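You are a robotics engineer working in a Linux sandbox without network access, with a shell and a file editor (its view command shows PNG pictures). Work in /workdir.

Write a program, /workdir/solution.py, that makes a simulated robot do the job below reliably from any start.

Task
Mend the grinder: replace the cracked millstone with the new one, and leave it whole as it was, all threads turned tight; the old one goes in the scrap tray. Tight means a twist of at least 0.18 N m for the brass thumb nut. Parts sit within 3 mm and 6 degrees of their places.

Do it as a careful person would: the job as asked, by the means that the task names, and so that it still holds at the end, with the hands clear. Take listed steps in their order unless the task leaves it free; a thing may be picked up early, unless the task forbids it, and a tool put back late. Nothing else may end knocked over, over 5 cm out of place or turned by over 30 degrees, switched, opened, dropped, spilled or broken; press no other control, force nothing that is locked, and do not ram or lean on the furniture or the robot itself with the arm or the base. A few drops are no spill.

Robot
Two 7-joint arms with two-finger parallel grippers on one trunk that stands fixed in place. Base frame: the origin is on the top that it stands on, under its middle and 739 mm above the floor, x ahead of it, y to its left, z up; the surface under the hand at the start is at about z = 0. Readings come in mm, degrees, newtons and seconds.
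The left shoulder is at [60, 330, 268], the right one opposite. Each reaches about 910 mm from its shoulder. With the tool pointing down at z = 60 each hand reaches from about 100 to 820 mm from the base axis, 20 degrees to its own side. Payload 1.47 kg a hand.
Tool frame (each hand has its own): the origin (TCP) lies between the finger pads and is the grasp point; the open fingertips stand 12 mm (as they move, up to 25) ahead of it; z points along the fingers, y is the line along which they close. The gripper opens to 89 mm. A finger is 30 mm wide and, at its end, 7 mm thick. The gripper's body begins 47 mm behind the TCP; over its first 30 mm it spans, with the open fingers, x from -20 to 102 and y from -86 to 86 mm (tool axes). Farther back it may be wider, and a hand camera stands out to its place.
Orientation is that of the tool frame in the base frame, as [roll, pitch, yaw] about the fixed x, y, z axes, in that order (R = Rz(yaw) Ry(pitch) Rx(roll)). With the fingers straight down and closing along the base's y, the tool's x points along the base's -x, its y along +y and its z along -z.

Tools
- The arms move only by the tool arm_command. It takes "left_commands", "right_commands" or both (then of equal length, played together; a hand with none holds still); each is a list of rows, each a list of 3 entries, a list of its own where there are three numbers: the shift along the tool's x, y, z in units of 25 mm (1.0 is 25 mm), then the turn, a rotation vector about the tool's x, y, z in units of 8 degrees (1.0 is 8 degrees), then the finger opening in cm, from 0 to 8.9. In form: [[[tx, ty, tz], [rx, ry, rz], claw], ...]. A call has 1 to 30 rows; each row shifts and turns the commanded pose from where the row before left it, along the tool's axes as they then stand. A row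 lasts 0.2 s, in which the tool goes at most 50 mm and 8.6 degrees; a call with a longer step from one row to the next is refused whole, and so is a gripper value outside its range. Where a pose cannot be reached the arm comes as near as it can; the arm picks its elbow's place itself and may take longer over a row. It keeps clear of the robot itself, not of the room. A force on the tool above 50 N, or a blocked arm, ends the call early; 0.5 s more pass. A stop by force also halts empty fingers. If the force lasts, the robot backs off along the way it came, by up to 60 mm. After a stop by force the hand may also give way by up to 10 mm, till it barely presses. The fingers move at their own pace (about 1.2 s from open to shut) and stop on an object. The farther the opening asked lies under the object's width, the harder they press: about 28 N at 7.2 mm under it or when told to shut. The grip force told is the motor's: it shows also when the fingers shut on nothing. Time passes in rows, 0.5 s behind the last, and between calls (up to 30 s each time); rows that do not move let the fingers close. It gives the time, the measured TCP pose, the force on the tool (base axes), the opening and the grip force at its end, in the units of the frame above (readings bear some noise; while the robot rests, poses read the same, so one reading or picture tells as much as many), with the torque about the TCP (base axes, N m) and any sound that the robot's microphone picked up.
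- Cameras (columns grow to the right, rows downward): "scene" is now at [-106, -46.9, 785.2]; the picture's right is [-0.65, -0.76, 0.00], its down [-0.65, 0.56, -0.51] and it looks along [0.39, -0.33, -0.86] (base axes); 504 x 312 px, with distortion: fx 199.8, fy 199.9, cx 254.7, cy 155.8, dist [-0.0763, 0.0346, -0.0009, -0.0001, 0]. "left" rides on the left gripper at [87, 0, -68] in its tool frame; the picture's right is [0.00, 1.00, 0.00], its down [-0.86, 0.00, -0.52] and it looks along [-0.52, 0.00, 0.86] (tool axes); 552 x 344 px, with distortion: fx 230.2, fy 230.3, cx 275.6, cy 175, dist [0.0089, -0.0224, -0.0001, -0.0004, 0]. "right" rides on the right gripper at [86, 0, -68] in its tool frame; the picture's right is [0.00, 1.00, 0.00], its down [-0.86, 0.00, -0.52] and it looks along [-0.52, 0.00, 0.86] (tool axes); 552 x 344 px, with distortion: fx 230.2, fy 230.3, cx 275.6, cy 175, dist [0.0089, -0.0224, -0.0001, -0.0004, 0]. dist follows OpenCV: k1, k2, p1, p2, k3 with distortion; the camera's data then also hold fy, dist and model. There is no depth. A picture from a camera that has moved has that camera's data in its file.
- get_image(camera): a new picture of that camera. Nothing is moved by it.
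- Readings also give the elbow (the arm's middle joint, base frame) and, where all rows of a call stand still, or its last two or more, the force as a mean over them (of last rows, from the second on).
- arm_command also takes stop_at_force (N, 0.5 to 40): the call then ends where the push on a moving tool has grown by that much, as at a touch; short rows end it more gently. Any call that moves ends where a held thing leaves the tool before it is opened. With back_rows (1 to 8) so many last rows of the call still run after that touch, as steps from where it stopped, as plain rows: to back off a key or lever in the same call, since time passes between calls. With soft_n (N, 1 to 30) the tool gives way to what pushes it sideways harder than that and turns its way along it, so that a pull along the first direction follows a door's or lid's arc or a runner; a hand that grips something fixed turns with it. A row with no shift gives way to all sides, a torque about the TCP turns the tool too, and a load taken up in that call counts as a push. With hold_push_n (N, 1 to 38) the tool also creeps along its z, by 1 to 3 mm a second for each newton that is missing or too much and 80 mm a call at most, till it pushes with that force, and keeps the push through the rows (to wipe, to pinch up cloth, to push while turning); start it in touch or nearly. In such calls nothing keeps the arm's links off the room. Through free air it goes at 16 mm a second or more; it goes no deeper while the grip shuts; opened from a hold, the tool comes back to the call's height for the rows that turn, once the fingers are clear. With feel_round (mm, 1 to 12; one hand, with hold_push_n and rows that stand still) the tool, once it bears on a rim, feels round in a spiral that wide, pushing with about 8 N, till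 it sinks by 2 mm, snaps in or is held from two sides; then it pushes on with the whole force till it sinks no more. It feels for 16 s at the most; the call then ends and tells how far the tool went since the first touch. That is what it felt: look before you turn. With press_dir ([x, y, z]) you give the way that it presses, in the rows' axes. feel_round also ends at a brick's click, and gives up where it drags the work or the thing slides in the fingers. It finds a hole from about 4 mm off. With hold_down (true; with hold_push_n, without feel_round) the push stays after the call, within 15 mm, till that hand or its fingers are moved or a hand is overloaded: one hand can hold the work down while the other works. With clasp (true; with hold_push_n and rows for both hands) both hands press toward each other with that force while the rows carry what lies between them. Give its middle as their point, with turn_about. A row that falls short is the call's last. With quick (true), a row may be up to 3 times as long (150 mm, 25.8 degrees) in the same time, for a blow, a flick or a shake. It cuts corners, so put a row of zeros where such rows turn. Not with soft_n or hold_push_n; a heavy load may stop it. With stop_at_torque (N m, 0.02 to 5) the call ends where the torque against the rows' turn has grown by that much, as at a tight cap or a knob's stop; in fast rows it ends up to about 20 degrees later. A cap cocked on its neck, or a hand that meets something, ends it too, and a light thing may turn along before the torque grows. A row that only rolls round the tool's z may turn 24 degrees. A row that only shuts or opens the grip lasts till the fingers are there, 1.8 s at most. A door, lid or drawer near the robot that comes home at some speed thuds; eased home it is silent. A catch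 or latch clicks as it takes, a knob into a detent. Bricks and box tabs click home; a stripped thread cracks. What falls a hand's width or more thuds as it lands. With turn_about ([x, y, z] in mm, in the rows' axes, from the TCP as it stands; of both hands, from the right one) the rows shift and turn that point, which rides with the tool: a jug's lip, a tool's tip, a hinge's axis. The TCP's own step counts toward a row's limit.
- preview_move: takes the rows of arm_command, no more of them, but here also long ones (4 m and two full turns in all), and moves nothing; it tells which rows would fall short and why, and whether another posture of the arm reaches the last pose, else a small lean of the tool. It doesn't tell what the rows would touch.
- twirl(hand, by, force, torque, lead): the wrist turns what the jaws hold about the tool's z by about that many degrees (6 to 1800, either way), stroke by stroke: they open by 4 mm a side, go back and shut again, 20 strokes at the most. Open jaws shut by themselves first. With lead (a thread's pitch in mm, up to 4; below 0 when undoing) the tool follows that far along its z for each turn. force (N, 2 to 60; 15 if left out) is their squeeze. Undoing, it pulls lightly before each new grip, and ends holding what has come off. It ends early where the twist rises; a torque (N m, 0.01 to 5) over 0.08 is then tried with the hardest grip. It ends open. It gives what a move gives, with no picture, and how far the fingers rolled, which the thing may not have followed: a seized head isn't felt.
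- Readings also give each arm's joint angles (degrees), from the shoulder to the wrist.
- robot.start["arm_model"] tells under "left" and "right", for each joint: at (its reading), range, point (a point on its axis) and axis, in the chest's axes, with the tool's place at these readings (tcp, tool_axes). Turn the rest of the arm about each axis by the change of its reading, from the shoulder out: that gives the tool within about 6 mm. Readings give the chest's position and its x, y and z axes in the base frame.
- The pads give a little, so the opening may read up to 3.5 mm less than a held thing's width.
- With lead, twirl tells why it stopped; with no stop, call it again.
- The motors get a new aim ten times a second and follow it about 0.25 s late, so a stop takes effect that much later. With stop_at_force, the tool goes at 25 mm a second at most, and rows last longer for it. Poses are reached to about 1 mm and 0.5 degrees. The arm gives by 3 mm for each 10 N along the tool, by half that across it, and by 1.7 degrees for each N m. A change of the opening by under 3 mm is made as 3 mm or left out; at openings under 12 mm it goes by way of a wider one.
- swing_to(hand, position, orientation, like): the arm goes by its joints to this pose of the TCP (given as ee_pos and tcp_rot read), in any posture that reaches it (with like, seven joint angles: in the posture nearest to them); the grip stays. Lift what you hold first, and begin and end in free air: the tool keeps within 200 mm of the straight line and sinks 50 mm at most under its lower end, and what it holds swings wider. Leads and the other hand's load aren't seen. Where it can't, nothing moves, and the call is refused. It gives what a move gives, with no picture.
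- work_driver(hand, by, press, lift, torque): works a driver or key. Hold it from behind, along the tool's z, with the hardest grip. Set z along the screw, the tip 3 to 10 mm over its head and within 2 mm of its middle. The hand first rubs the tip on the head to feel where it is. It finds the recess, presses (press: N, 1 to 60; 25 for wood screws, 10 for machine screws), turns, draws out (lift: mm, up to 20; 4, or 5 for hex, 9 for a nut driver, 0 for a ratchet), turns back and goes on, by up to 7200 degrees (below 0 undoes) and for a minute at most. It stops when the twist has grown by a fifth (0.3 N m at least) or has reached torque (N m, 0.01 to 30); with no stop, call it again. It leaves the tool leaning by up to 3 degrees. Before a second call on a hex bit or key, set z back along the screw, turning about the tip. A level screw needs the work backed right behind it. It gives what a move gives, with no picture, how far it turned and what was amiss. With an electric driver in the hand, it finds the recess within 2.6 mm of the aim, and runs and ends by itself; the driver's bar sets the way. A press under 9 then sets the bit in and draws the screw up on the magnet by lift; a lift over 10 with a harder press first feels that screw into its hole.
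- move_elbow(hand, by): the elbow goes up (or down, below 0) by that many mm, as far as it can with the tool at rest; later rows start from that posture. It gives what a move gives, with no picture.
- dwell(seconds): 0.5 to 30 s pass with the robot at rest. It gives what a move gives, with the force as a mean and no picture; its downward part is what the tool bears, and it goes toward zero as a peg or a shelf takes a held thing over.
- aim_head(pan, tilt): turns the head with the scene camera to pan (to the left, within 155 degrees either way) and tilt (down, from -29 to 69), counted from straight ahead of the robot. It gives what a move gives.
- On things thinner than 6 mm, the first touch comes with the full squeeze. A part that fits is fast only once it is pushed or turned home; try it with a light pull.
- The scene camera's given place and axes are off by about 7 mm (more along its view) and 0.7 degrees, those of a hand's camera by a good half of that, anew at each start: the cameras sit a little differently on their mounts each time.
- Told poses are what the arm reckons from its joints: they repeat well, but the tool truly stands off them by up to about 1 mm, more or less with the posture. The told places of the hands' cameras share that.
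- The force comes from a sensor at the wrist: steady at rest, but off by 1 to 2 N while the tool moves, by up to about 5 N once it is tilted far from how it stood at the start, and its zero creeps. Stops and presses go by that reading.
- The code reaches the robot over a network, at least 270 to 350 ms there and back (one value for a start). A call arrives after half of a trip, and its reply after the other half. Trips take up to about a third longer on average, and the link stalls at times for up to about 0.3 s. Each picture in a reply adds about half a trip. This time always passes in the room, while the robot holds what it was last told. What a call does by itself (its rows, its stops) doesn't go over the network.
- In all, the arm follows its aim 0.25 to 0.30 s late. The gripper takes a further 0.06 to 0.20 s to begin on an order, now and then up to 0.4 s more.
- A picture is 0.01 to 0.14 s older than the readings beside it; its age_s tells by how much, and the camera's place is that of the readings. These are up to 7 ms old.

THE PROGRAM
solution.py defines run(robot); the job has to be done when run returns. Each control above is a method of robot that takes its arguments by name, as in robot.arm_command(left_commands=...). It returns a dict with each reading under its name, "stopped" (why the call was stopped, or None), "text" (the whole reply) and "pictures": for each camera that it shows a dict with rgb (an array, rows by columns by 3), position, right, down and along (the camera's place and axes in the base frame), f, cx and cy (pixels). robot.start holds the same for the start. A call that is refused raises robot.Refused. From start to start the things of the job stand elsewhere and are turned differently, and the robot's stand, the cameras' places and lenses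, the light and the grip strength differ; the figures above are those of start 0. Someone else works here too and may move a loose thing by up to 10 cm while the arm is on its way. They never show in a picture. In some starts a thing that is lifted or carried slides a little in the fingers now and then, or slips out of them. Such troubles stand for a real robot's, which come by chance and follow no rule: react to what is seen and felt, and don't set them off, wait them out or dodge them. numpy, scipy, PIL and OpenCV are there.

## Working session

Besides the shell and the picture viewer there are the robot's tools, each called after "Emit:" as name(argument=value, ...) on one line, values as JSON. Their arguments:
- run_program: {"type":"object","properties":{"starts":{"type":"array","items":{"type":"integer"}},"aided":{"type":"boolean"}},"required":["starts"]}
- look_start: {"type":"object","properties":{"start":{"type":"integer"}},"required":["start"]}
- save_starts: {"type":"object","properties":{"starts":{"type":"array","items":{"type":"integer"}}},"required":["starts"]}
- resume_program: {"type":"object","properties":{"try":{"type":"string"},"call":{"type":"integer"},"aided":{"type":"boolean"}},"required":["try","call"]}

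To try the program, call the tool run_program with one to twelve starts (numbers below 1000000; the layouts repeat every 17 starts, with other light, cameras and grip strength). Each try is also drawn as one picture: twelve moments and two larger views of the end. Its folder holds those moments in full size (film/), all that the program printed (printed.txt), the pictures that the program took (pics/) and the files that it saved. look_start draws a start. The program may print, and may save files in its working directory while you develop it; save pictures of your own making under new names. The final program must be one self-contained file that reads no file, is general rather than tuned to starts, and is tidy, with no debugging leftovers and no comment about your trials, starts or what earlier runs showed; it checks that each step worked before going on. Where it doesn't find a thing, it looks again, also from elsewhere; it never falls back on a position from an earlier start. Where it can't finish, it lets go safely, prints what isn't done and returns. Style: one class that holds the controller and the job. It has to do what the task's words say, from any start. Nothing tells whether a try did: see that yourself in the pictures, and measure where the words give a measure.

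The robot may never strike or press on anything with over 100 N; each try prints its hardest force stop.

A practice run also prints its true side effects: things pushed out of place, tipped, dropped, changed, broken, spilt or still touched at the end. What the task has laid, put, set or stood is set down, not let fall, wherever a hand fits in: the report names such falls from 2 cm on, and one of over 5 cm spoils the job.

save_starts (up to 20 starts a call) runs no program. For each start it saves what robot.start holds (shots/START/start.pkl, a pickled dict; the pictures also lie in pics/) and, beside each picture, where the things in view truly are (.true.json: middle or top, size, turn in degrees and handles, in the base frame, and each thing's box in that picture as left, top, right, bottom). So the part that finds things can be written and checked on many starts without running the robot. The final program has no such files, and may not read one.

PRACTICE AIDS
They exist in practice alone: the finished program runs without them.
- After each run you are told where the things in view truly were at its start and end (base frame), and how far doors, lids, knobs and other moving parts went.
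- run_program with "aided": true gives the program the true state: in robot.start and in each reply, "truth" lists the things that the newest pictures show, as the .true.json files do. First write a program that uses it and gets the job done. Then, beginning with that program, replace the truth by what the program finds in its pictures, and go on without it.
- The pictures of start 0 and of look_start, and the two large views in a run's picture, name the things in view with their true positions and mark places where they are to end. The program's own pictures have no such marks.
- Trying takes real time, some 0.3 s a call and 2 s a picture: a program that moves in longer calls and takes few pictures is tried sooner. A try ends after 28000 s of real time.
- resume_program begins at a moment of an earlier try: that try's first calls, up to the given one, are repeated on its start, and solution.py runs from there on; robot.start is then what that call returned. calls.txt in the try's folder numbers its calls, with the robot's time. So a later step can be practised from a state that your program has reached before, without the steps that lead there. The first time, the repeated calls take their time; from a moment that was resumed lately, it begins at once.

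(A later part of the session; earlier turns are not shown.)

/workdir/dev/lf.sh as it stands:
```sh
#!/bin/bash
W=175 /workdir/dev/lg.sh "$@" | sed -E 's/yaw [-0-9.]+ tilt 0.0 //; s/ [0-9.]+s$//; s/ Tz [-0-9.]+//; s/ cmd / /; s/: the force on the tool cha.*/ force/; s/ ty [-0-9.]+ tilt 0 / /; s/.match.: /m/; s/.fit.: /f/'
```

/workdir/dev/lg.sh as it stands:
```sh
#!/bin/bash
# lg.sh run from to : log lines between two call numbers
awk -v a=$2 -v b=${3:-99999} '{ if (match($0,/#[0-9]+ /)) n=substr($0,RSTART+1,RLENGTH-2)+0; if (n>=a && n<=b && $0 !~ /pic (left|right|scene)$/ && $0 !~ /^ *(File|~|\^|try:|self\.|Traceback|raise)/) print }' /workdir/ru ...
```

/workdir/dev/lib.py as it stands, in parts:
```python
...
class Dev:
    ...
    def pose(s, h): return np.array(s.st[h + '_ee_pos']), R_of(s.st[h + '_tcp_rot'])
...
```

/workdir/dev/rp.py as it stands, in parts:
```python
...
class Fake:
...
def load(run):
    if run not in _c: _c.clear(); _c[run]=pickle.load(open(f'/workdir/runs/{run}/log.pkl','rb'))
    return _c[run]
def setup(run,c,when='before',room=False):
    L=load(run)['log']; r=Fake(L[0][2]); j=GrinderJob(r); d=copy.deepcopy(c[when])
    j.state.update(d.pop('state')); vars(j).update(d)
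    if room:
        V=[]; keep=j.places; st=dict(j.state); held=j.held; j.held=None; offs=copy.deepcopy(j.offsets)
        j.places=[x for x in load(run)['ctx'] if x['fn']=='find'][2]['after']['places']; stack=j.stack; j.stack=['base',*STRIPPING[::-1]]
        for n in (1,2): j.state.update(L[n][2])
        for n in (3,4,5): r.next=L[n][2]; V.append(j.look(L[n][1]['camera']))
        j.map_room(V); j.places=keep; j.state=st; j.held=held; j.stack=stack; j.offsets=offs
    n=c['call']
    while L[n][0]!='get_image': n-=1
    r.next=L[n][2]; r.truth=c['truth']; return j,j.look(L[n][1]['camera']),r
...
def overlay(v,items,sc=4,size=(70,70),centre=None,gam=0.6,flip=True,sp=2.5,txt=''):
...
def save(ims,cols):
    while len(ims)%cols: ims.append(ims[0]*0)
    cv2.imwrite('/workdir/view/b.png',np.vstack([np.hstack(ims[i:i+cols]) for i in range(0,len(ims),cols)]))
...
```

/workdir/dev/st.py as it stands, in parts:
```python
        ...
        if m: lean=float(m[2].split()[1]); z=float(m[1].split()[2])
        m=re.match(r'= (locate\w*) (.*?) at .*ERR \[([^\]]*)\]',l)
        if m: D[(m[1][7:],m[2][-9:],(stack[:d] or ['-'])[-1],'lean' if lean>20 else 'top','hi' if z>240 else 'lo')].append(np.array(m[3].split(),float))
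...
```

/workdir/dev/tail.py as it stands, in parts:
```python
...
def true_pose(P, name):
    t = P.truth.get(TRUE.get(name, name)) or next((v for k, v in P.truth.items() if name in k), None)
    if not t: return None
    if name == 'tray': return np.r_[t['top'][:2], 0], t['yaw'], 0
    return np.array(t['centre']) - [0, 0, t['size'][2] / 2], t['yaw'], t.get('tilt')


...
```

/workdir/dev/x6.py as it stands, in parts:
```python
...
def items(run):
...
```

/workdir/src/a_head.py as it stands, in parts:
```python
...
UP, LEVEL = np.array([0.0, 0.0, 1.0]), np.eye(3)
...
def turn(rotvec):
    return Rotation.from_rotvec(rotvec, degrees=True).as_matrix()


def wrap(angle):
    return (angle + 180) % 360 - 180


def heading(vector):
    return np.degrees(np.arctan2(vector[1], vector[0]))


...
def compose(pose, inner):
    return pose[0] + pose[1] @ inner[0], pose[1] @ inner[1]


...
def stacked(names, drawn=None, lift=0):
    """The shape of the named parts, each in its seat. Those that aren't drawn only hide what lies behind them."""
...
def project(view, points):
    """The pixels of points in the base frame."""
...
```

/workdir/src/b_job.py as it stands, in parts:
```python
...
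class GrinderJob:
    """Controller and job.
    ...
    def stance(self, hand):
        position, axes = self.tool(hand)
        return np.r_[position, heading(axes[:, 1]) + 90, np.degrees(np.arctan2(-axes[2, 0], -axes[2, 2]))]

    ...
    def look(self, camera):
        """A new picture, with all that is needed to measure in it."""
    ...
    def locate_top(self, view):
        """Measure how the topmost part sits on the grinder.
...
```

Emit:
run_program(starts=[100,229,212,258,236], aided=true)

```text
start 100: the program ran to its end; ended at 39 s after 12 calls; force stops 0; side effects: none; picture: runs/037_start100/film.png
truly, at the start (base frame, mm): new millstone middle [214.0, -239.0, 9.0], turned 153.0 degrees; grey runner stone middle [166.0, -88.0, 112.0], turned -45.0 degrees; stone cover middle [166.0, -88.0, 116.0], turned -45.0 degrees; grinder hopper middle [166.0, -88.0, 163.0], turned -45.0 degrees; grinder crank middle [193.0, -115.0, 219.0], turned -45.0 degrees; brass thumb nut middle [166.0, -88.0, 219.0], turned -45.0 degrees; scrap top [392.0, -384.0, 4.0], turned -27.0 degrees; grinder base middle [166.0, -88.0, 109.0], turned -45.0 degrees
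truly, at the end (base frame, mm): new millstone middle [214.0, -239.0, 9.0], turned 153.0 degrees; stone cover middle [166.0, -88.0, 116.0], turned -45.0 degrees; grinder hopper middle [166.0, -88.0, 163.0], turned -45.0 degrees; grinder crank middle [193.0, -115.0, 219.0], turned -45.0 degrees; brass thumb nut middle [166.0, -88.0, 219.0], turned -45.0 degrees; scrap top [392.0, -384.0, 4.0], turned -27.0 degrees
calls 13 time 38.5 cpu 12 tight True

start 229: the program ran to its end; ended at 38 s after 12 calls; force stops 0; side effects: none; picture: runs/037_start229/film.png
truly, at the start (base frame, mm): new millstone middle [424.0, 77.0, 9.0], turned 84.0 degrees; grey runner stone middle [265.0, 131.0, 112.0], turned 45.0 degrees; stone cover middle [265.0, 131.0, 116.0], turned 45.0 degrees; grinder hopper middle [265.0, 131.0, 163.0], turned 45.0 degrees; grinder crank middle [292.0, 157.0, 219.0], turned 45.0 degrees; brass thumb nut middle [265.0, 131.0, 219.0], turned 45.0 degrees; scrap top [528.0, 283.0, 4.0], turned 66.0 degrees; grinder leaflet middle [350.0, 543.0, 133.0], turned 60.0 degrees; scrap tray middle [528.0, 283.0, 11.0], turned 66.0 degrees; grinder base middle [265.0, 131.0, 109.0], turned 45.0 degrees
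truly, at the end (base frame, mm): new millstone middle [424.0, 77.0, 9.0], turned 84.0 degrees; grey runner stone middle [265.0, 131.0, 112.0], turned 45.0 degrees; stone cover middle [265.0, 131.0, 116.0], turned 45.0 degrees; grinder hopper middle [265.0, 131.0, 163.0], turned 45.0 degrees; grinder crank middle [292.0, 157.0, 219.0], turned 45.0 degrees; brass thumb nut middle [265.0, 131.0, 219.0], turned 45.0 degrees; scrap top [528.0, 283.0, 4.0], turned 66.0 degrees
calls 13 time 37.6 cpu 12 tight True

start 212: the program ran to its end; ended at 38 s after 11 calls; force stops 0; side effects: none; picture: runs/037_start212/film.png
truly, at the start (base frame, mm): new millstone middle [424.0, 77.0, 9.0], turned 84.0 degrees; grey runner stone middle [265.0, 131.0, 112.0], turned 45.0 degrees; stone cover middle [265.0, 131.0, 116.0], turned 45.0 degrees; grinder hopper middle [265.0, 131.0, 163.0], turned 45.0 degrees; grinder crank middle [292.0, 157.0, 219.0], turned 45.0 degrees; brass thumb nut middle [265.0, 131.0, 219.0], turned 45.0 degrees; scrap top [528.0, 283.0, 4.0], turned 66.0 degrees; grinder leaflet middle [350.0, 543.0, 133.0], turned 60.0 degrees; grinder base middle [265.0, 131.0, 109.0], turned 45.0 degrees
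truly, at the end (base frame, mm): new millstone middle [424.0, 77.0, 9.0], turned 84.0 degrees; grey runner stone middle [265.0, 131.0, 112.0], turned 45.0 degrees; stone cover middle [265.0, 131.0, 116.0], turned 45.0 degrees; grinder hopper middle [265.0, 131.0, 163.0], turned 45.0 degrees; grinder crank middle [292.0, 157.0, 219.0], turned 45.0 degrees; brass thumb nut middle [265.0, 131.0, 219.0], turned 45.0 degrees; scrap top [528.0, 283.0, 4.0], turned 66.0 degrees
calls 12 time 37.9 cpu 12 tight True

start 258: the program ran to its end; ended at 36 s after 11 calls; force stops 0; side effects: none; picture: runs/037_start258/film.png
truly, at the start (base frame, mm): new millstone middle [375.0, -282.0, 9.0], turned -149.0 degrees; grey runner stone middle [201.0, -194.0, 112.0], turned -45.0 degrees; stone cover middle [201.0, -194.0, 116.0], turned -45.0 degrees; grinder hopper middle [201.0, -194.0, 163.0], turned -45.0 degrees; grinder crank middle [228.0, -221.0, 219.0], turned -45.0 degrees; brass thumb nut middle [201.0, -194.0, 219.0], turned -45.0 degrees; scrap top [254.0, -442.0, 4.0], turned 174.0 degrees; grinder leaflet middle [525.0, -161.0, 133.0], turned -44.0 degrees; grinder base middle [201.0, -194.0, 109.0], turned -45.0 degrees
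truly, at the end (base frame, mm): new millstone middle [375.0, -282.0, 9.0], turned -149.0 degrees; stone cover middle [201.0, -194.0, 116.0], turned -45.0 degrees; grinder hopper middle [201.0, -194.0, 163.0], turned -45.0 degrees; grinder crank middle [228.0, -221.0, 219.0], turned -45.0 degrees; brass thumb nut middle [201.0, -194.0, 219.0], turned -45.0 degrees; scrap top [254.0, -442.0, 4.0], turned 174.0 degrees
calls 12 time 35.7 cpu 13 tight True

start 236: the program ran to its end; ended at 36 s after 11 calls; force stops 0; side effects: none; picture: runs/037_start236/film.png
truly, at the start (base frame, mm): new millstone middle [214.0, -239.0, 9.0], turned 153.0 degrees; stone cover middle [166.0, -88.0, 116.0], turned -45.0 degrees; grinder hopper middle [166.0, -88.0, 163.0], turned -45.0 degrees; grinder crank middle [193.0, -115.0, 219.0], turned -45.0 degrees; brass thumb nut middle [166.0, -88.0, 219.0], turned -45.0 degrees; scrap top [392.0, -384.0, 4.0], turned -27.0 degrees; scrap tray middle [392.0, -384.0, 11.0], turned -27.0 degrees
truly, at the end (base frame, mm): new millstone middle [214.0, -239.0, 9.0], turned 153.0 degrees; stone cover middle [166.0, -88.0, 116.0], turned -45.0 degrees; grinder hopper middle [166.0, -88.0, 163.0], turned -45.0 degrees; grinder crank middle [193.0, -115.0, 219.0], turned -45.0 degrees; brass thumb nut middle [166.0, -88.0, 219.0], turned -45.0 degrees; scrap top [392.0, -384.0, 4.0], turned -27.0 degrees
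calls 12 time 35.4 cpu 12 tight True
```

```bash
cd /workdir && for s in 100 229; do grep "^#\|JOINTS" runs/037_start$s/log.txt | grep -v pic | cut -c1-170; done; dev/lf.sh 030_start103 254 300 | cut -c1-175 | head -75
```

```text
#1 3s swing_to l  [223.9  78.6 599.5] [-56.9 -31.1  -0.1] F [-0.3  0.  -0.4] Tz 0.01 op 88.9 
#2 7s swing_to r  [ 356.8 -372.8  600.3] [ -8.5 -31.2   0.1] F [-0.5  1.1 -0.1] Tz -0.07 op 88.9 
#6 22s cmd l n=10 [356.7 292.8 598.7] [ -6.8 -30.8  -0. ] F [-0.4  0.   0.1] Tz -0.02 op 88.9 
#7 24s cmd r n=4 [ 323.8 -472.2  599.6] [-28.3 -31.   -0.2] F [-1.   0.9 -0.5] Tz -0.02 op 88.9 
JOINTS [array([ 33.5, -40.6,  -9.1,  97.6, -15.1,  92.6,  13.5]), array([-15.7, -39.6,  -4.6,  97.9,  -7. ,  90.7,   6.3])]
#1 4s swing_to l  [359.9 340.  600. ] [  1.9 -31.    0.3] F [ 0.4  0.1 -0.1] Tz -0.02 op 88.8 
#2 7s swing_to r  [233.5 -85.3 599.8] [ 54.7 -31.   -0. ] F [ 0.3 -0.2 -0.5] Tz 0.02 op 88.8 
#6 20s cmd l n=4 [339.1 442.5 600.3] [ 21.7 -31.   -0. ] F [ 0.3  0.3 -0.6] Tz -0.01 op 88.8 
#7 24s cmd r n=16 [ 328.8 -458.   600.3] [-25.6 -31.1   0.2] F [ 0.4 -0.1  0. ] Tz 0.0 op 88.8 
JOINTS [array([ -9.1, -39.4,  -4.7,  97.7,  -7.2,  90.7,   6.1]), array([ 19.5, -43.2, -14.1,  96.6, -25.9,  96.9,  22.5])]
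 #254 650s l n=15 saf=4.0 [372.3 158.5 26.6] [-30.1 -0.3 0.1] F [0.2 -0.2 0.4] op 46.5 
 = locate nut at [369.6 160.8 0. ] ERR [-3. 0.3 0. ] {'s': 0.98, 'f': 0.74}
 #256 652s l n=1 saf=4 [370.9 159.7 26.1] [-29.6 -0.1 -0.3] F [0.1 -0.1 0.4] op 46.5 
 #257 654s l n=1 [370.2 159.5 26.3] [-29.6 0.2 -0.1] F [0. -0.2 0.3] op 26.1 
 #258 657s l n=15 saf=12 [371.1 159.9 97.2] [-29.6 0.2 -0.2] F [-0.1 -0.2 -0.4] op 26.1 
> put_on nut
 #259 661s l n=15 [205.6 121.4 288.5] [32.7 0.4 0.5] F [0.1 -0.3 -0.4] op 26.1 
 = locate_load nut at [204.9 121.9 262.1] yaw 32.6 tilt 0.6 ERR [-1.2 2. -0.9] ty 56.0 tilt 1 {'s': 0.94, 'f': 0.77} off [0.5 0. 26.7] lean 0.3
 = locate_base base at [205.5 120.1 1. ] ERR [0.5 -0.2 1. ] {'s': 0.75, 'f': 0.78}
 > feel_in nut
 #261 667s l n=19 saf=2 [207.2 118.2 244.2] [33.1 0.2 0. ] F [0.4 -0.1 0.3] op 26.1 STOP row 19 : force
 #262 669s l n=9 hold_push_n=3 [206.5 118.4 242.8] [-141.9 -0.3 0.4] F [0. 0.1 -0.6] op 25.7 
 #263 672s l n=10 saf=4 [206.5 118.5 249.5] [-141.7 -0.4 0.4] F [0. -0.2 -0.7] op 25.7 
 !! put_on LookupError("the nut's thread didn't take") 
> back_off nut
 #264 674s l n=2 saf=12 [206.7 118.5 259.9] [-141.7 -0.3 -0.4] F [-0.2 -0.2 -0.5] op 25.7 
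> put_on nut
 #265 678s l n=16 [206.6 118.5 274.2] [-54.4 0.4 -0.1] F [0.2 -0.2 -0.4] op 25.7 
 #266 682s l n=15 [206.9 118.7 289.5] [32.5 0.2 0.2] F [0. -0.3 -0.7] op 25.7 
 = locate_load nut at [205.7 119.5 263.3] yaw 32.4 tilt 0.7 ERR [-2.5 2.2 -0.7] {'s': 0.93, 'f': 0.81} off [0.1 0.2 26.7] lean 0.3
 = locate_base base at [205.2 120.2 0.8] ERR [0.3 0.1 0.8] {'s': 0.75, 'f': 0.77}
 > feel_in nut
 #268 687s l n=19 saf=2 [206.2 118.8 243.2] [32.9 0.7 -0.1] F [0.1 -0.1 0.5] op 25.7 STOP row 19 : force
 #269 690s l n=9 hold_push_n=3 [205.8 119.2 243.2] [-142. -0.6 0.3] F [-0.1 0.3 0.8] op 25.7 
 #270 693s l n=10 saf=4 [206.2 118.9 248. ] [-141.8 -0.6 0.3] F [-0.2 0.1 -0.6] op 25.7 
 !! put_on LookupError("the nut's thread didn't take") 
> back_off nut
 #271 694s l n=3 saf=12 [206. 118.9 260.2] [-141.8 -0.6 -0.5] F [0. 0. -0.5] op 25.7 
> put_on nut
 #272 698s l n=16 [205.8 119. 274. ] [-54.6 -0. 0. ] F [0. 0. -0.7] op 25.7 
 #273 702s l n=15 [206.7 119.3 287.4] [32.9 0.3 0.2] F [-0.2 0.1 -0.6] op 25.7 
 = locate_load nut at [205.6 120. 260.8] ERR [-2.8 1.9 -1.2] {'s': 0.96, 'f': 0.88} off [0.1 0.3 26.8] lean 0.3
 = locate_base base at [205.5 120.1 1. ] ERR [0.5 -0.2 1. ] {'s': 0.76, 'f': 0.8}
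 > feel_in nut
 #275 708s l n=18 saf=2 [207. 119.1 242.9] [32.7 0.4 -0.5] F [-0.3 0.2 0.6] op 25.7 STOP row 18 : force
 #276 710s l n=9 hold_push_n=3 [206.8 118.6 242.9] [-142.6 -0.2 0.4] F [-0.1 0. 0.4] op 25.7 
 #277 713s l n=10 saf=4 [206.9 119. 248.5] [-142.4 -0.2 0.3] F [0.1 0. -0.5] op 25.7 
 !! put_on LookupError("the nut's thread didn't take") 
> back_off nut
 #278 715s l n=3 saf=12 [206.8 119.2 259.6] [-142.4 -0.2 0.3] F [0.2 0. -0.6] op 25.7 
> put_on nut
 #279 719s l n=16 [206.6 119.3 274.2] [-55.2 -0.1 -0.3] F [-0.1 -0.2 -0.6] op 25.7 
 #280 723s l n=15 [206.9 119.5 289.7] [33.1 0.9 0.1] F [0.1 0. -0.4] op 25.7 
 = locate_load nut at [205.4 120.1 262.7] ERR [-2.8 2.1 -1.3] ty 55.0 tilt 1 {'s': 0.96, 'f': 0.79} off [0. 0.3 26.8] lean 0.3
 = locate_base base at [205.4 120.2 0.8] ERR [0.4 -0. 0.8] {'s': 0.75, 'f': 0.77}
 > feel_in nut
 #282 729s l n=19 saf=2 [206.9 118.9 243.2] [32.9 0.2 -0.1] F [0. -0.1 0.8] op 25.7 STOP row 19 : force
 #283 731s l n=9 hold_push_n=3 [206.4 119.2 243.2] [-142.3 -0.1 0.1] F [-0.6 -0.2 0.8] op 25.7 
 #284 733s l n=10 saf=4 [205.9 119.5 242.3] [-142.1 0.1 0.5] F [0.1 -4.3 -2.9] op 26.1 STOP row 4 : the force on the tool passed i
 #285 735s l n=1 [205.9 119.5 242.3] [-142.1 0.1 0.5] F [0. -0.1 0.3] op 40.9 
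 #286 737s l n=10 saf=12 [205.6 121.1 287.6] [-142.1 0.2 -0.2] F [0.1 -0.1 0. ] op 46.9 
 = locate_base base at [201.3 120.6 1. ] ERR [1.3 -4.4 1. ] {'s': 0.69, 'f': 0.7}
 = locate_top nut at [202.6 119.9 218. ] ERR [0.8 -3. 1. ] {'s': 0.91, 'f': 0.86}
> screw_down 
 > approach 
 #288 742s l n=16 [203.5 119. 288.8] [-55.7 0.2 0.1] F [0.2 -0.2 0.2] op 46.9 
 = locate_base base at [203. 117.6 0.4] ERR [-0.8 -1.8 0.4] {'s': 0.71, 'f': 0.78}
 = locate_top nut at [203.5 118.6 217.4] ERR [-1.4 -0.9 0.4] {'s': 0.88, 'f': 0.71}
 #290 746s l n=10 saf=4.0 [204.6 117.2 243.7] [-56.2 0.3 0.1] F [0. 0. 0.2] op 46.9 
 #291 748s l n=5 [204.4 117.2 244.2] [29.2 -0. -0.1] F [0. 0. 0.4] op 38.9 
 #292 749s l n=1 [205.4 117.3 243.9] [33.7 -0. -0.2] F [-0.2 0. 0.4] op 38.9 
 #293 751s l n=1 [204.8 118.6 243.6] [33.8 -0. -0.3] F [-0.2 3.6 1.3] op 26.1 
 #294 754s l n=10 stop_at_torque=0.08 [204.4 118.4 243.1] [-146.4 0.2 0.1] F [0.5 3.1 0.2] op 26.1 
 #295 755s l n=1 [204.5 117.5 244.3] [-146.5 0.2 0.1] F [0. 0. 0.2] op 41.2 
 #296 758s l n=9 [204.6 118.2 243.8] [29.4 -0. 0.3] F [0.1 -0.1 0.2] op 38.3 
 #297 759s l n=1 [205. 116.7 244. ] [33.6 -0. -0.2] F [-0.1 0. 0.3] op 38.3 
 #298 761s l n=1 [204.2 118.1 243.1] [33.6 -0. -0.5] F [-3.4 3.8 2. ] op 26.1 
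 #299 765s l n=10 stop_at_torque=0.08 [205.2 118.8 242.6] [-146.3 0.3 0.3] F [1. 5.8 0.2] op 26.1 
 #300 767s l n=1 [205.2 118.9 242.6] [-146.3 0.2 0.3] F [-0.1 0. 0.2] op 41.2 
```

```bash
cd /workdir && export OMP_NUM_THREADS=1 OPENBLAS_NUM_THREADS=1 && grep "mount" runs/030_start103/log.txt; grep -n "50 N\|above" runs/030_start103/log.txt | cut -c1-260; grep "locate_load\|locate_base" runs/030_start103/log.txt | sed -E 's/ at .*ERR/ /; s/true yaw.*//' | tr -s ' ' | tr '\n' ';' | sed 's/= locate_//g' | cut -c1-1500; sed -i "s/for n in (1,2): j.state.update(L\[n\]\[2\])/n0=[e[0] for e in L].index('get_image')\n        for n in range(1,n0): j.state.update(L[n][2])/; s/for n in (3,4,5): r.next/for n in range(n0,n0+3): r.next/" dev/rp.py; python dev/rp.py 5 030_start103:255,267l,267b
```

```text
= mount left [ 92.7  -1.7 -68.9] 0.86 {'s': 0.93, 'f': 0.86}
= mount right [ 85.3   0.2 -65.7] 0.93 {'s': 0.96, 'f': 0.93}
  #349 875s cmd l n=10 stop_at_torque=0.08 [205.  118.6 237.7] [-140.5   -0.     0.1] F [-1.2  1.6  0.6] Tz -0.04 op 26.1 STOP stopped in row 10 (left hand): the torque grew by the amount
534:       stops so far: 1, the hardest at 50 N | fingers rolled: 31.0 | strokes: 2
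 base base [-1.2 -2.2 0.9] ; base base [-1.4 -2.2 0.9] ; load nut [-0.7 2.3 0. ] ; base base [ 1.7 -0. 0.4] ; load crank [ 1.6 1.8 -0.2] ; base base [-1.2 -0.2 -0.3] ; base base [-1.8 -0.2 0.6] ; load hopper [-0.2 2.3 -0.2] ; base base [-1.2 -0. -0.2] ; base base [-1.4 0.9 0.2] ; load cover [1.1 1.9 0.5] ; base base [-1.8 -0.3 0.3] ; base base [-1.5 0.4 -0.4] ; load runner stone [0.4 2.4 0.3] ; base base [ 0.3 -0.3 0.6] ; base base [-0.1 0.7 0.6] ; load cracked millstone [-0.9 0.5 0.4] ; load new millstone [-1. 1.1 0.3] ; base base [0.1 0.1 0.4] ; base base [0.5 0.9 0.8] ; load runner stone [-1.1 1.3 0.5] ; base base [ 0.3 -0.1 -0.1] ; base base [-1.1 0.2 -0.2] ; load cover [-1.5 0.8 0.8] ; base base [-1.7 -0.6 0.1] ; load cover [-2.2 0.8 0.2] ; base base [-1.2 -0. 0.2] ; base base [-1.2 -0.2 0.3] ; load hopper [-1.9 1.3 0.5] ; base base [-1.2 0.3 -0. ] ; load hopper [-1.5 0.4 0.1] ; base base [-0.6 -0.1 -0.3] ; base base [-0.8 -0.2 -0. ] ; load crank [ 0.2 0.9 -0.5] ; base base [2.3 0.2 0.7] ; base base [ 1.5 -0.6 1.2] ; load nut [-1.2 2. -0.9] ; base base [ 0.5 -0.2 1. ] ; load nut [-2.5 2.2 -0.7] ; base base [0.3 0.1 0.8] ; load nut [-2.8 1.9 -1.2] ; base base [ 0.5 -0.2 1. ] ; load nut [-2.8 2.1 -1.3] ; base base [ 0.4 -0. 0.8] ; base base [ 1.3 -4.4 1. ] ; base base [-0.8 -1.8 0.4] ; base base [-1.3 -1. 0.6] ;
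```

View /workdir/view/b.png

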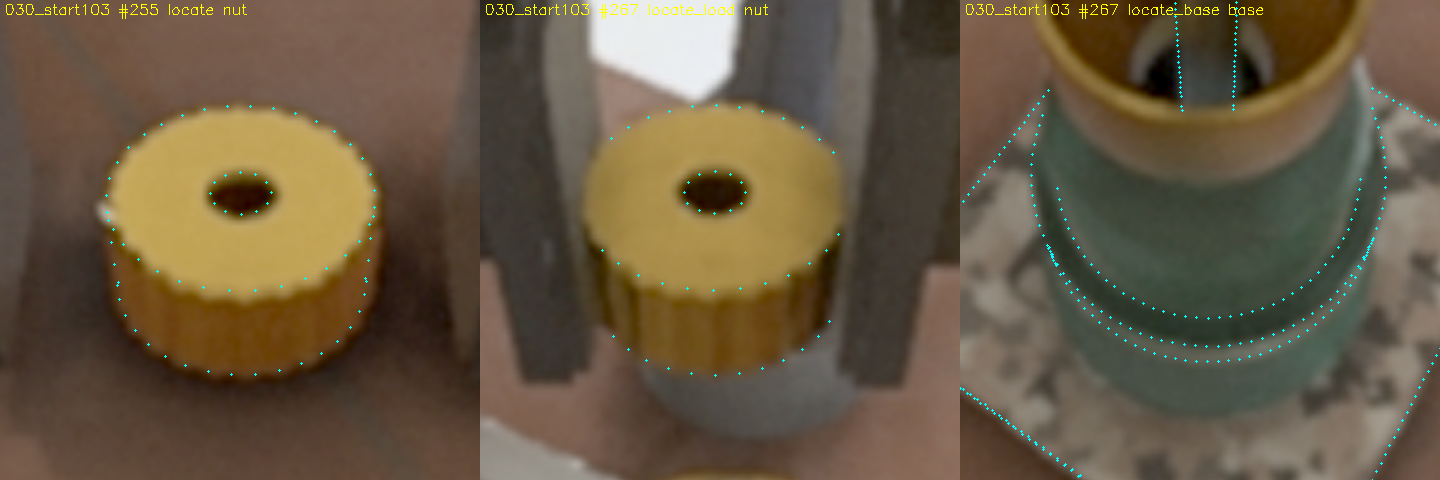

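```bash
cd /workdir && export OMP_NUM_THREADS=1 OPENBLAS_NUM_THREADS=1 && cat > dev/z15.py <<'E'
exec(open('/workdir/dev/rp.py').read().split("if __name__")[0])
ims=[]
for run in ('030_start103','030_start104','030_start109'):
    C=load(run)['ctx']; c=[c for a,c in zip(C,C[1:]) if a['fn']=='locate_load' and a['what']=='nut' and c['fn']=='locate_base'][0]
    j,v,r=setup(run,c,'after'); p=j.places['base']
    ims.append(overlay(v,[(stacked(j.stack,['base']),p)],5,(48,60),centre=project(v,p[0]+205*UP),txt=run,sp=1.5))
save(ims,3)
E
python dev/z15.py; sed -n 530,536p runs/030_start103/log.txt | cut -c1-330; grep -h "stops so far" runs/0[23]*/log.txt | cut -c1-60 | sort | uniq -c | sort -rn | head; grep -c "thread didn't" runs/02[4-9]*/log.txt runs/030*/log.txt | grep -v ":0"
```

```text
  #350 877s cmd l n=1 [205.  118.6 237.7] [-140.4   -0.     0.1] F [ 0.  -0.1  0.3] Tz 0.02 op 41.2 
  #351 879s cmd l n=6 [205.1 118.5 238. ] [-30.9   0.2   0. ] F [ 0.1 -0.2  0. ] Tz 0.02 op 41.2 
  #352 880s cmd l n=1 [205.  117.5 238.1] [-26.2  -0.   -0.2] F [-0.1  0.1  0.3] Tz 0.01 op 41.2 
  #353 896s twirl l by=180 force=40 torque=0.26 lead=1.0 [205.2 118.2 237.4] [-32.3  -0.   -0.1] F [ 0.  -0.4  0.3] Tz 0.02 op 41.9 STOP the twist at the wrist rose to the torque asked for
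       stops so far: 1, the hardest at 50 N | fingers rolled: 31.0 | strokes: 2
  #354 897s cmd l n=1 [205.2 118.2 237.4] [-32.3  -0.   -0.1] F [ 0.  -0.2  0.2] Tz 0.02 op 46.9 
  #355 900s cmd l n=11 stop_at_force=12 [204.8 118.2 288.3] [-32.3  -0.   -0.1] F [ 0.  -0.3 -0.1] Tz 0.01 op 46.9 
      7        right hand out of reach, approached as far as the arm
      1        stops so far: 1, the hardest at 50 N | fingers rolled
runs/024_start30/log.txt:1
runs/028_start2/log.txt:1
runs/029_start0/log.txt:1
runs/030_start103/log.txt:3
runs/030_start104/log.txt:1
```

View /workdir/view/b.png

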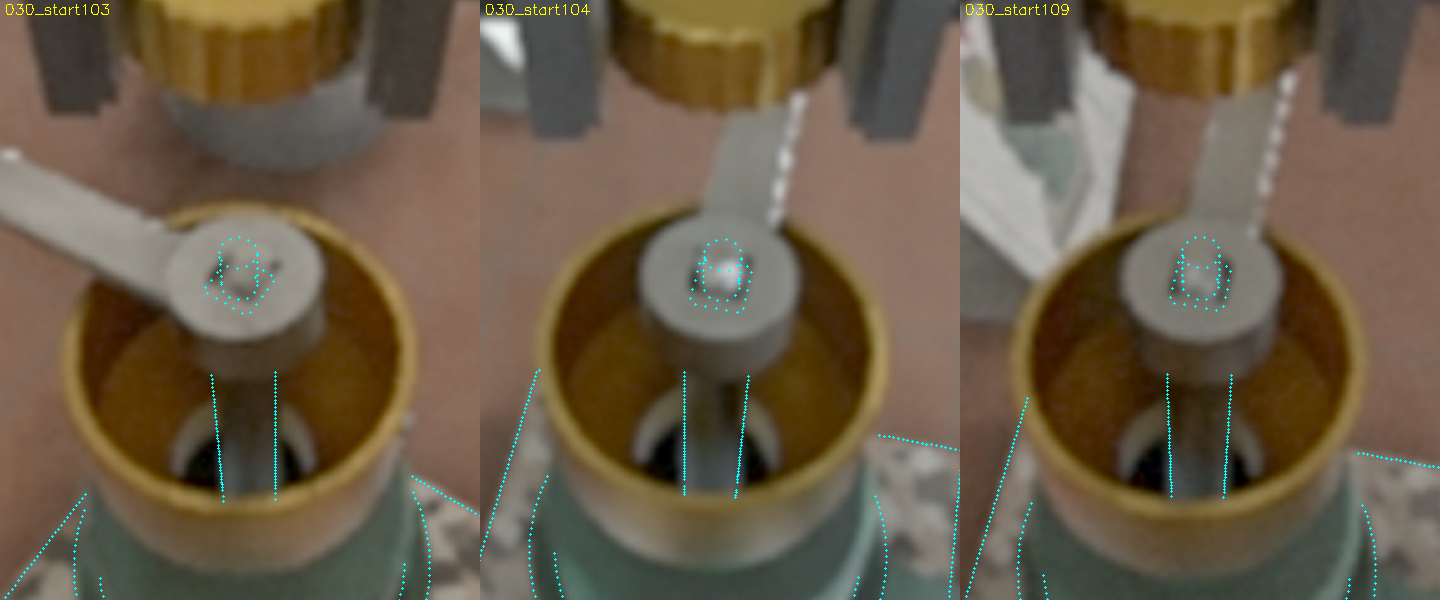

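```bash
cd /workdir && export OMP_NUM_THREADS=1 OPENBLAS_NUM_THREADS=1 && cat > dev/z16.py <<'E'
exec(open('/workdir/dev/rp.py').read().split("if __name__")[0])
import glob,os
D=[]
for d in sorted(glob.glob('/workdir/runs/0[23]*')):
    run=os.path.basename(d)
    if run<'024' or run>'031': continue
    try: C=load(run)['ctx']
    except Exception: continue
    pairs=[(a,c) for a,c in zip(C,C[1:]) if a['fn']=='locate_load' and a['what']=='nut' and c['fn']=='locate_base' and a['call']==c['call']]
    if not pairs or not pairs[0][1]['truth']: continue
    a,c=pairs[0]; j,v,r=setup(run,c,'before'); P=SimpleNamespace(truth=c['truth'])
    D.append(dict(run=run,c=c,a=a,start=load(run)['log'][0][2],pic=r.next))
    D[-1]['start']={k:x for k,x in D[-1]['start'].items()}
pickle.dump(D,open('/tmp/nut.pkl','wb')); print(len(D))
E
python dev/z16.py; cat > dev/z17.py <<'E'
exec(open('/workdir/dev/rp.py').read().split("if __name__")[0])
D=pickle.load(open('/tmp/nut.pkl','rb')); R=[]
HUB=dict(turned=[(0,[(0,0,11.3),(11.7,0,11.3)])])
for d in D:
    r=Fake(d['start']); j=GrinderJob(r); s=copy.deepcopy(d['c']['after']); j.state.update(s.pop('state')); vars(j).update(s); r.next=d['pic']; v=j.look(j.worker)
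    P=SimpleNamespace(truth=d['c']['truth']); F=turn(j.stance(j.worker)[3]*UP); nut=compose(v.tool,j.held.pose)
    tn=true_pose(P,'nut')[0]; tb=true_pose(P,'base')[0]; en=nut[0]+8*(nut[1][:,2]-UP)-tn
    base=j.places['base']; eb=base[0]-tb
    top=j.locate_top(v); hub=top[0]+top[1]@[0,0,6]; 
    Fc=base[1]
    R.append(np.r_[(en@F),(eb-en)@F,((hub-tb-en)@F)[:2],((hub-tb-en)@Fc)[:2],j.held.pose[0],wrap(heading(Fc[:,0])-j.stance(j.worker)[3])])
    print(d['run'],j.worker[0],R[-1])
R=np.array(R); np.set_printoptions(precision=2); print(R.mean(0)); print(R.std(0))
E
python dev/z17.py
```

```text
25
024_start19 r [  3.5   0.4   0.   -1.2   1.1   0.6  -0.1   0.8   0.2  -0.8  -0.2   0.1  27.3 167.9]
024_start23 r [  0.6   0.8   0.1  -0.1  -0.    1.    0.1  -0.5  -0.5   0.3  -0.6  -0.1  27.7 136.4]
024_start24 r [  0.2  -0.2  -0.2  -1.4   1.7   0.5  -1.6   1.4   1.8  -1.1   0.7  -0.1  27.2 169.2]
024_start27 r [   0.3    0.3   -0.1    0.9   -1.     0.9    1.4   -0.8   -1.3    0.9   -0.9    0.    27.5 -177.4]
024_start28 l [   0.8   -1.8    0.1    0.2   -0.1    0.7    0.3   -0.6    0.3    0.6    0.    -0.    26.9 -123.2]
024_start30 l [   4.4    1.     0.3   -2.    -1.1    0.6   -2.    -0.5    1.5   -1.5   -0.1    0.    27.2 -122.7]
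024_start32 r [  2.    0.3  -0.5  -0.9  -1.8   0.8  -1.7  -0.9   1.3   1.4   1.3  -0.1  28.1 160.6]
024_start33 l [  -1.    -1.1   -0.3   -1.2    1.2    1.1   -0.5    0.6   -0.3   -0.7    0.3    0.1   27.3 -117.8]
028_start1 l [  -0.9    0.8   -0.4    0.9    1.8    1.5    1.4    1.    -1.6    0.6   -0.9    0.    26.9 -121.9]
028_start2 r [ -0.5  -0.3  -0.    0.3  -2.1   0.7   0.   -1.3  -0.3   1.3   0.5   0.1  27.7 168.8]
028_start6 r [  1.2   0.2   0.3   0.5  -0.7   0.5  -0.2  -0.4  -0.2   0.4   0.4  -0.   26.6 136.3]
028_start7 r [  1.1   0.4  -0.4  -1.   -0.6   1.4   0.1  -0.3  -0.1   0.3   0.6  -0.3  27.6 168.3]
029_start0 r [   1.2    0.     0.4   -1.8    1.2   -0.1   -0.8    1.3    0.7   -1.3    0.1    0.    26.4 -176.6]
029_start11 l [  -2.2   -0.4   -0.1    2.2   -0.5    1.8    1.6   -0.7   -0.3    1.7   -2.     0.1   27.1 -122.4]
029_start15 r [  0.8   0.4  -0.1  -1.2   0.4   1.2  -0.4  -0.3   0.2   0.4  -0.1  -0.2  27.6 161.6]
029_start5 r [ -30.2  180.5  261.7   30.  -178.9 -261.4   31.4 -179.6  -58.4  172.7    0.4   -0.1   26.3  171.2]
029_start9 r [ -0.3  -0.1  -0.1   1.6   1.5   1.2   2.    1.   -1.8  -1.3  -0.8  -0.   27.4 171.1]
030_start101 l [  -1.9   -0.3   -0.3    0.1   -0.     0.9    0.9   -0.4   -0.1    1.    -0.4   -0.1   26.7 -117.4]
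030_start102 r [  -1.     0.4   -0.1    0.4   -0.6    1.2    1.8   -0.5   -1.8    0.6   -0.3   -0.    27.1 -176.4]
030_start103 l [  -1.2    2.    -0.9    1.7   -2.2    1.9    2.1   -1.3   -0.1    2.4    0.5    0.    26.7 -123.1]
030_start104 r [  0.   -0.6  -0.1   2.8   0.4   1.3   3.3  -0.1  -3.2  -0.6  -1.3   0.1  26.9 168.1]
030_start105 r [  -0.5   -0.6    0.3   -1.4    0.4   -0.1   -0.5   -0.     0.5    0.    -0.1    0.1   26.4 -175.7]
030_start108 r [  0.7   0.1   0.2  -0.1   0.6   1.   -0.    0.3   0.2  -0.2  -0.2  -0.1  26.8 136.2]
030_start109 r [  2.4  -0.3   0.   -1.5   0.    0.7  -0.9   0.2   0.9  -0.    0.6  -0.   26.9 168.3]
030_start110 l [-1.2 -1.7 -0.   1.8  0.9  0.8  1.  -0.1  1.  -0.1 -1.9  0.  27.4  1.3]
[-0.87  7.22 10.39  1.19 -7.15 -9.56  1.55 -7.27 -2.44  7.08 -0.16 -0.03 27.1  21.23]
[  6.18  35.37  51.31   6.03  35.09  51.41   6.22  35.18  11.49  33.82   0.78   0.1    0.45 148.68]
```

```bash
cd /workdir && export OMP_NUM_THREADS=1 OPENBLAS_NUM_THREADS=1 && python - <<'E'
exec(open('/workdir/dev/rp.py').read().split("if __name__")[0])
for r in range(101,111):
    L=load(f'030_start{r}')['log']
    for k,e in enumerate(L):
        if e[0]=='twirl' and e[1]['by']>0:
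            h=e[1]['hand']; print(r,k,'dt %.0f'%(e[2]['time_s']-L[k-1][2]['time_s']),L[k-1][2][h+'_ee_pos'],e[2][h+'_ee_pos'],[l[:140] for l in e[2]['text'].split('\n') if l and not l.startswith(('left','right','chest','head','time','truth'))])
E
dev/lf.sh 030_start103 336 352 | cut -c1-140; dev/lf.sh 030_start105 133 139 | cut -c1-170
```

```text
101 327 dt 13 [154.1, 169.3, 238.8] [154.8, 170.2, 238.3] ['fingers rolled: 10.0', 'strokes: 2', 'stopped: the twist at the wrist rose to the torque asked for']
102 352 dt 13 [200.6, -194.3, 238.6] [201.4, -194.2, 238.6] ['fingers rolled: 11.0', 'strokes: 2', 'stopped: the twist at the wrist rose to the torque asked for']
103 353 dt 16 [205.0, 117.5, 238.1] [205.2, 118.2, 237.4] ['stops so far: 1, the hardest at 50 N', 'fingers rolled: 31.0', 'strokes: 2', 'stopped: the twist at the wrist rose to the torque asked for']
104 333 dt 16 [166.7, -156.4, 239.4] [166.0, -157.3, 239.3] ['fingers rolled: 41.0', 'strokes: 2', 'stopped: the twist at the wrist rose to the torque asked for']
105 324 dt 13 [201.8, -195.0, 239.4] [201.7, -194.8, 239.1] ['fingers rolled: 10.0', 'strokes: 2', 'stopped: the twist at the wrist rose to the torque asked for']
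108 321 dt 13 [256.0, -129.0, 239.8] [256.1, -129.0, 239.6] ['fingers rolled: 10.0', 'strokes: 2', 'stopped: the twist at the wrist rose to the torque asked for']
109 320 dt 14 [166.7, -157.7, 239.1] [166.6, -158.2, 239.2] ['fingers rolled: 10.0', 'strokes: 2', 'stopped: the twist at the wrist rose to the torque asked for']
110 313 dt 14 [265.3, 131.4, 238.6] [265.5, 131.2, 238.6] ['fingers rolled: 10.0', 'strokes: 2', 'stopped: the twist at the wrist rose to the torque asked for']
 #336 846s l n=9 [205.3 117.3 240.1] [29.5 0.2 0.3] F [0.2 -0.1 0.2] op 38.3 
 #337 847s l n=1 [204.9 117.3 239.8] [33.7 -0. -0.1] F [0.5 0.1 0. ] op 38.3 
 #338 848s l n=1 [204.3 118.1 239.4] [33.7 0.1 -0.3] F [-1.7 2.6 0.7] op 26.1 
 #339 853s l n=10 stop_at_torque=0.08 [205.2 118.6 238.8] [-146.5 0.2 0.3] F [-0.4 4. 0.2] op 26.1 
 #340 854s l n=1 [204.6 117.1 239.2] [-146.6 -0. 0.2] F [0.1 -0.2 0.2] op 41.2 
 #341 857s l n=9 [204.5 117.9 239.7] [29.3 0.2 -0.1] F [0. -0.2 0.2] op 38.3 
 #342 858s l n=1 [205.4 116.7 238.6] [33.9 0.2 -0.1] F [0.2 -0.1 0.2] op 38.3 
 #343 860s l n=1 [204.5 118.1 238.4] [33.9 -0. -0.3] F [-3.1 3.4 1.8] op 26.1 
 #344 864s l n=10 stop_at_torque=0.08 [205. 118.4 237.9] [-146.1 0.4 0.1] F [-0.4 3.9 0.1] op 26.1 
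 #345 866s l n=1 [205.2 116.7 238.8] [-146.1 0.1 0.2] F [-0.1 -0.1 0.2] op 41.2 
 #346 868s l n=9 [205.1 117. 238.8] [28.9 -0.1 -0.4] F [0. -0.2 0. ] op 38.0 
 #347 869s l n=1 [204.5 117.5 237.9] [33.8 0.2 0.1] F [-0.1 -0.3 0.1] op 38.0 
 #348 871s l n=1 [204.6 118.3 238.2] [33.7 0.2 0. ] F [-1.3 2.2 0.7] op 26.1 
 #349 875s l n=10 stop_at_torque=0.08 [205. 118.6 237.7] [-140.5 -0. 0.1] F [-1.2 1.6 0.6] op 26.1 STOP row 10 : the torque grew by the amou
 #350 877s l n=1 [205. 118.6 237.7] [-140.4 -0. 0.1] F [0. -0.1 0.3] op 41.2 
 #351 879s l n=6 [205.1 118.5 238. ] [-30.9 0.2 0. ] F [0.1 -0.2 0. ] op 41.2 
 #352 880s l n=1 [205. 117.5 238.1] [-26.2 -0. -0.2] F [-0.1 0.1 0.3] op 41.2 
 #133 312s r n=27 [401.3 -560.1 122. ] [-34. 38.1 0.2] F [-1.2 0.9 -2.8] op 70.8 
 #134 314s move_elbow r by=200 [400.8 -559.6 122.3] [-34. 38. 0.2] F [-1.3 1. -3.3] op 70.8 
 right hand out of reach, approached as far as the arm can: row 1
 = locate_load cover at [399.8 -559.3 71.2] yaw -34.0 tilt 1.0 ERR [0.5 1.3 -0.8] {'s': 0.84, 'f': 0.77} off [30.7 0.1 40.7] lean 37.7
 #136 317s r n=3 saf=8 [400.6 -559.9 81.1] [-33.9 37.7 0.1] F [-1.5 0.7 -3.5] op 70.8 
 #137 319s r n=29 saf=2 [400.7 -560.4 59.7] [-34.4 37.7 -0.4] F [-1.4 0.8 -0.7] op 71.3 STOP row 7 : force
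 !! set_down LookupError("the cover didn't meet the table where it should") 
> back_off cover
 #138 322s r n=13 saf=12 [400.1 -560.2 120.3] [-34.5 37.7 0.2] F [-1.5 0.9 -3.3] op 70.4 
> park cover
 > set_down -46.02711674162311 cover
 #139 329s r n=5 [340.4 -620.6 121.5] [-45.6 37.3 -0.2] F [-1.4 0.5 -3.3] op 70.4 
```

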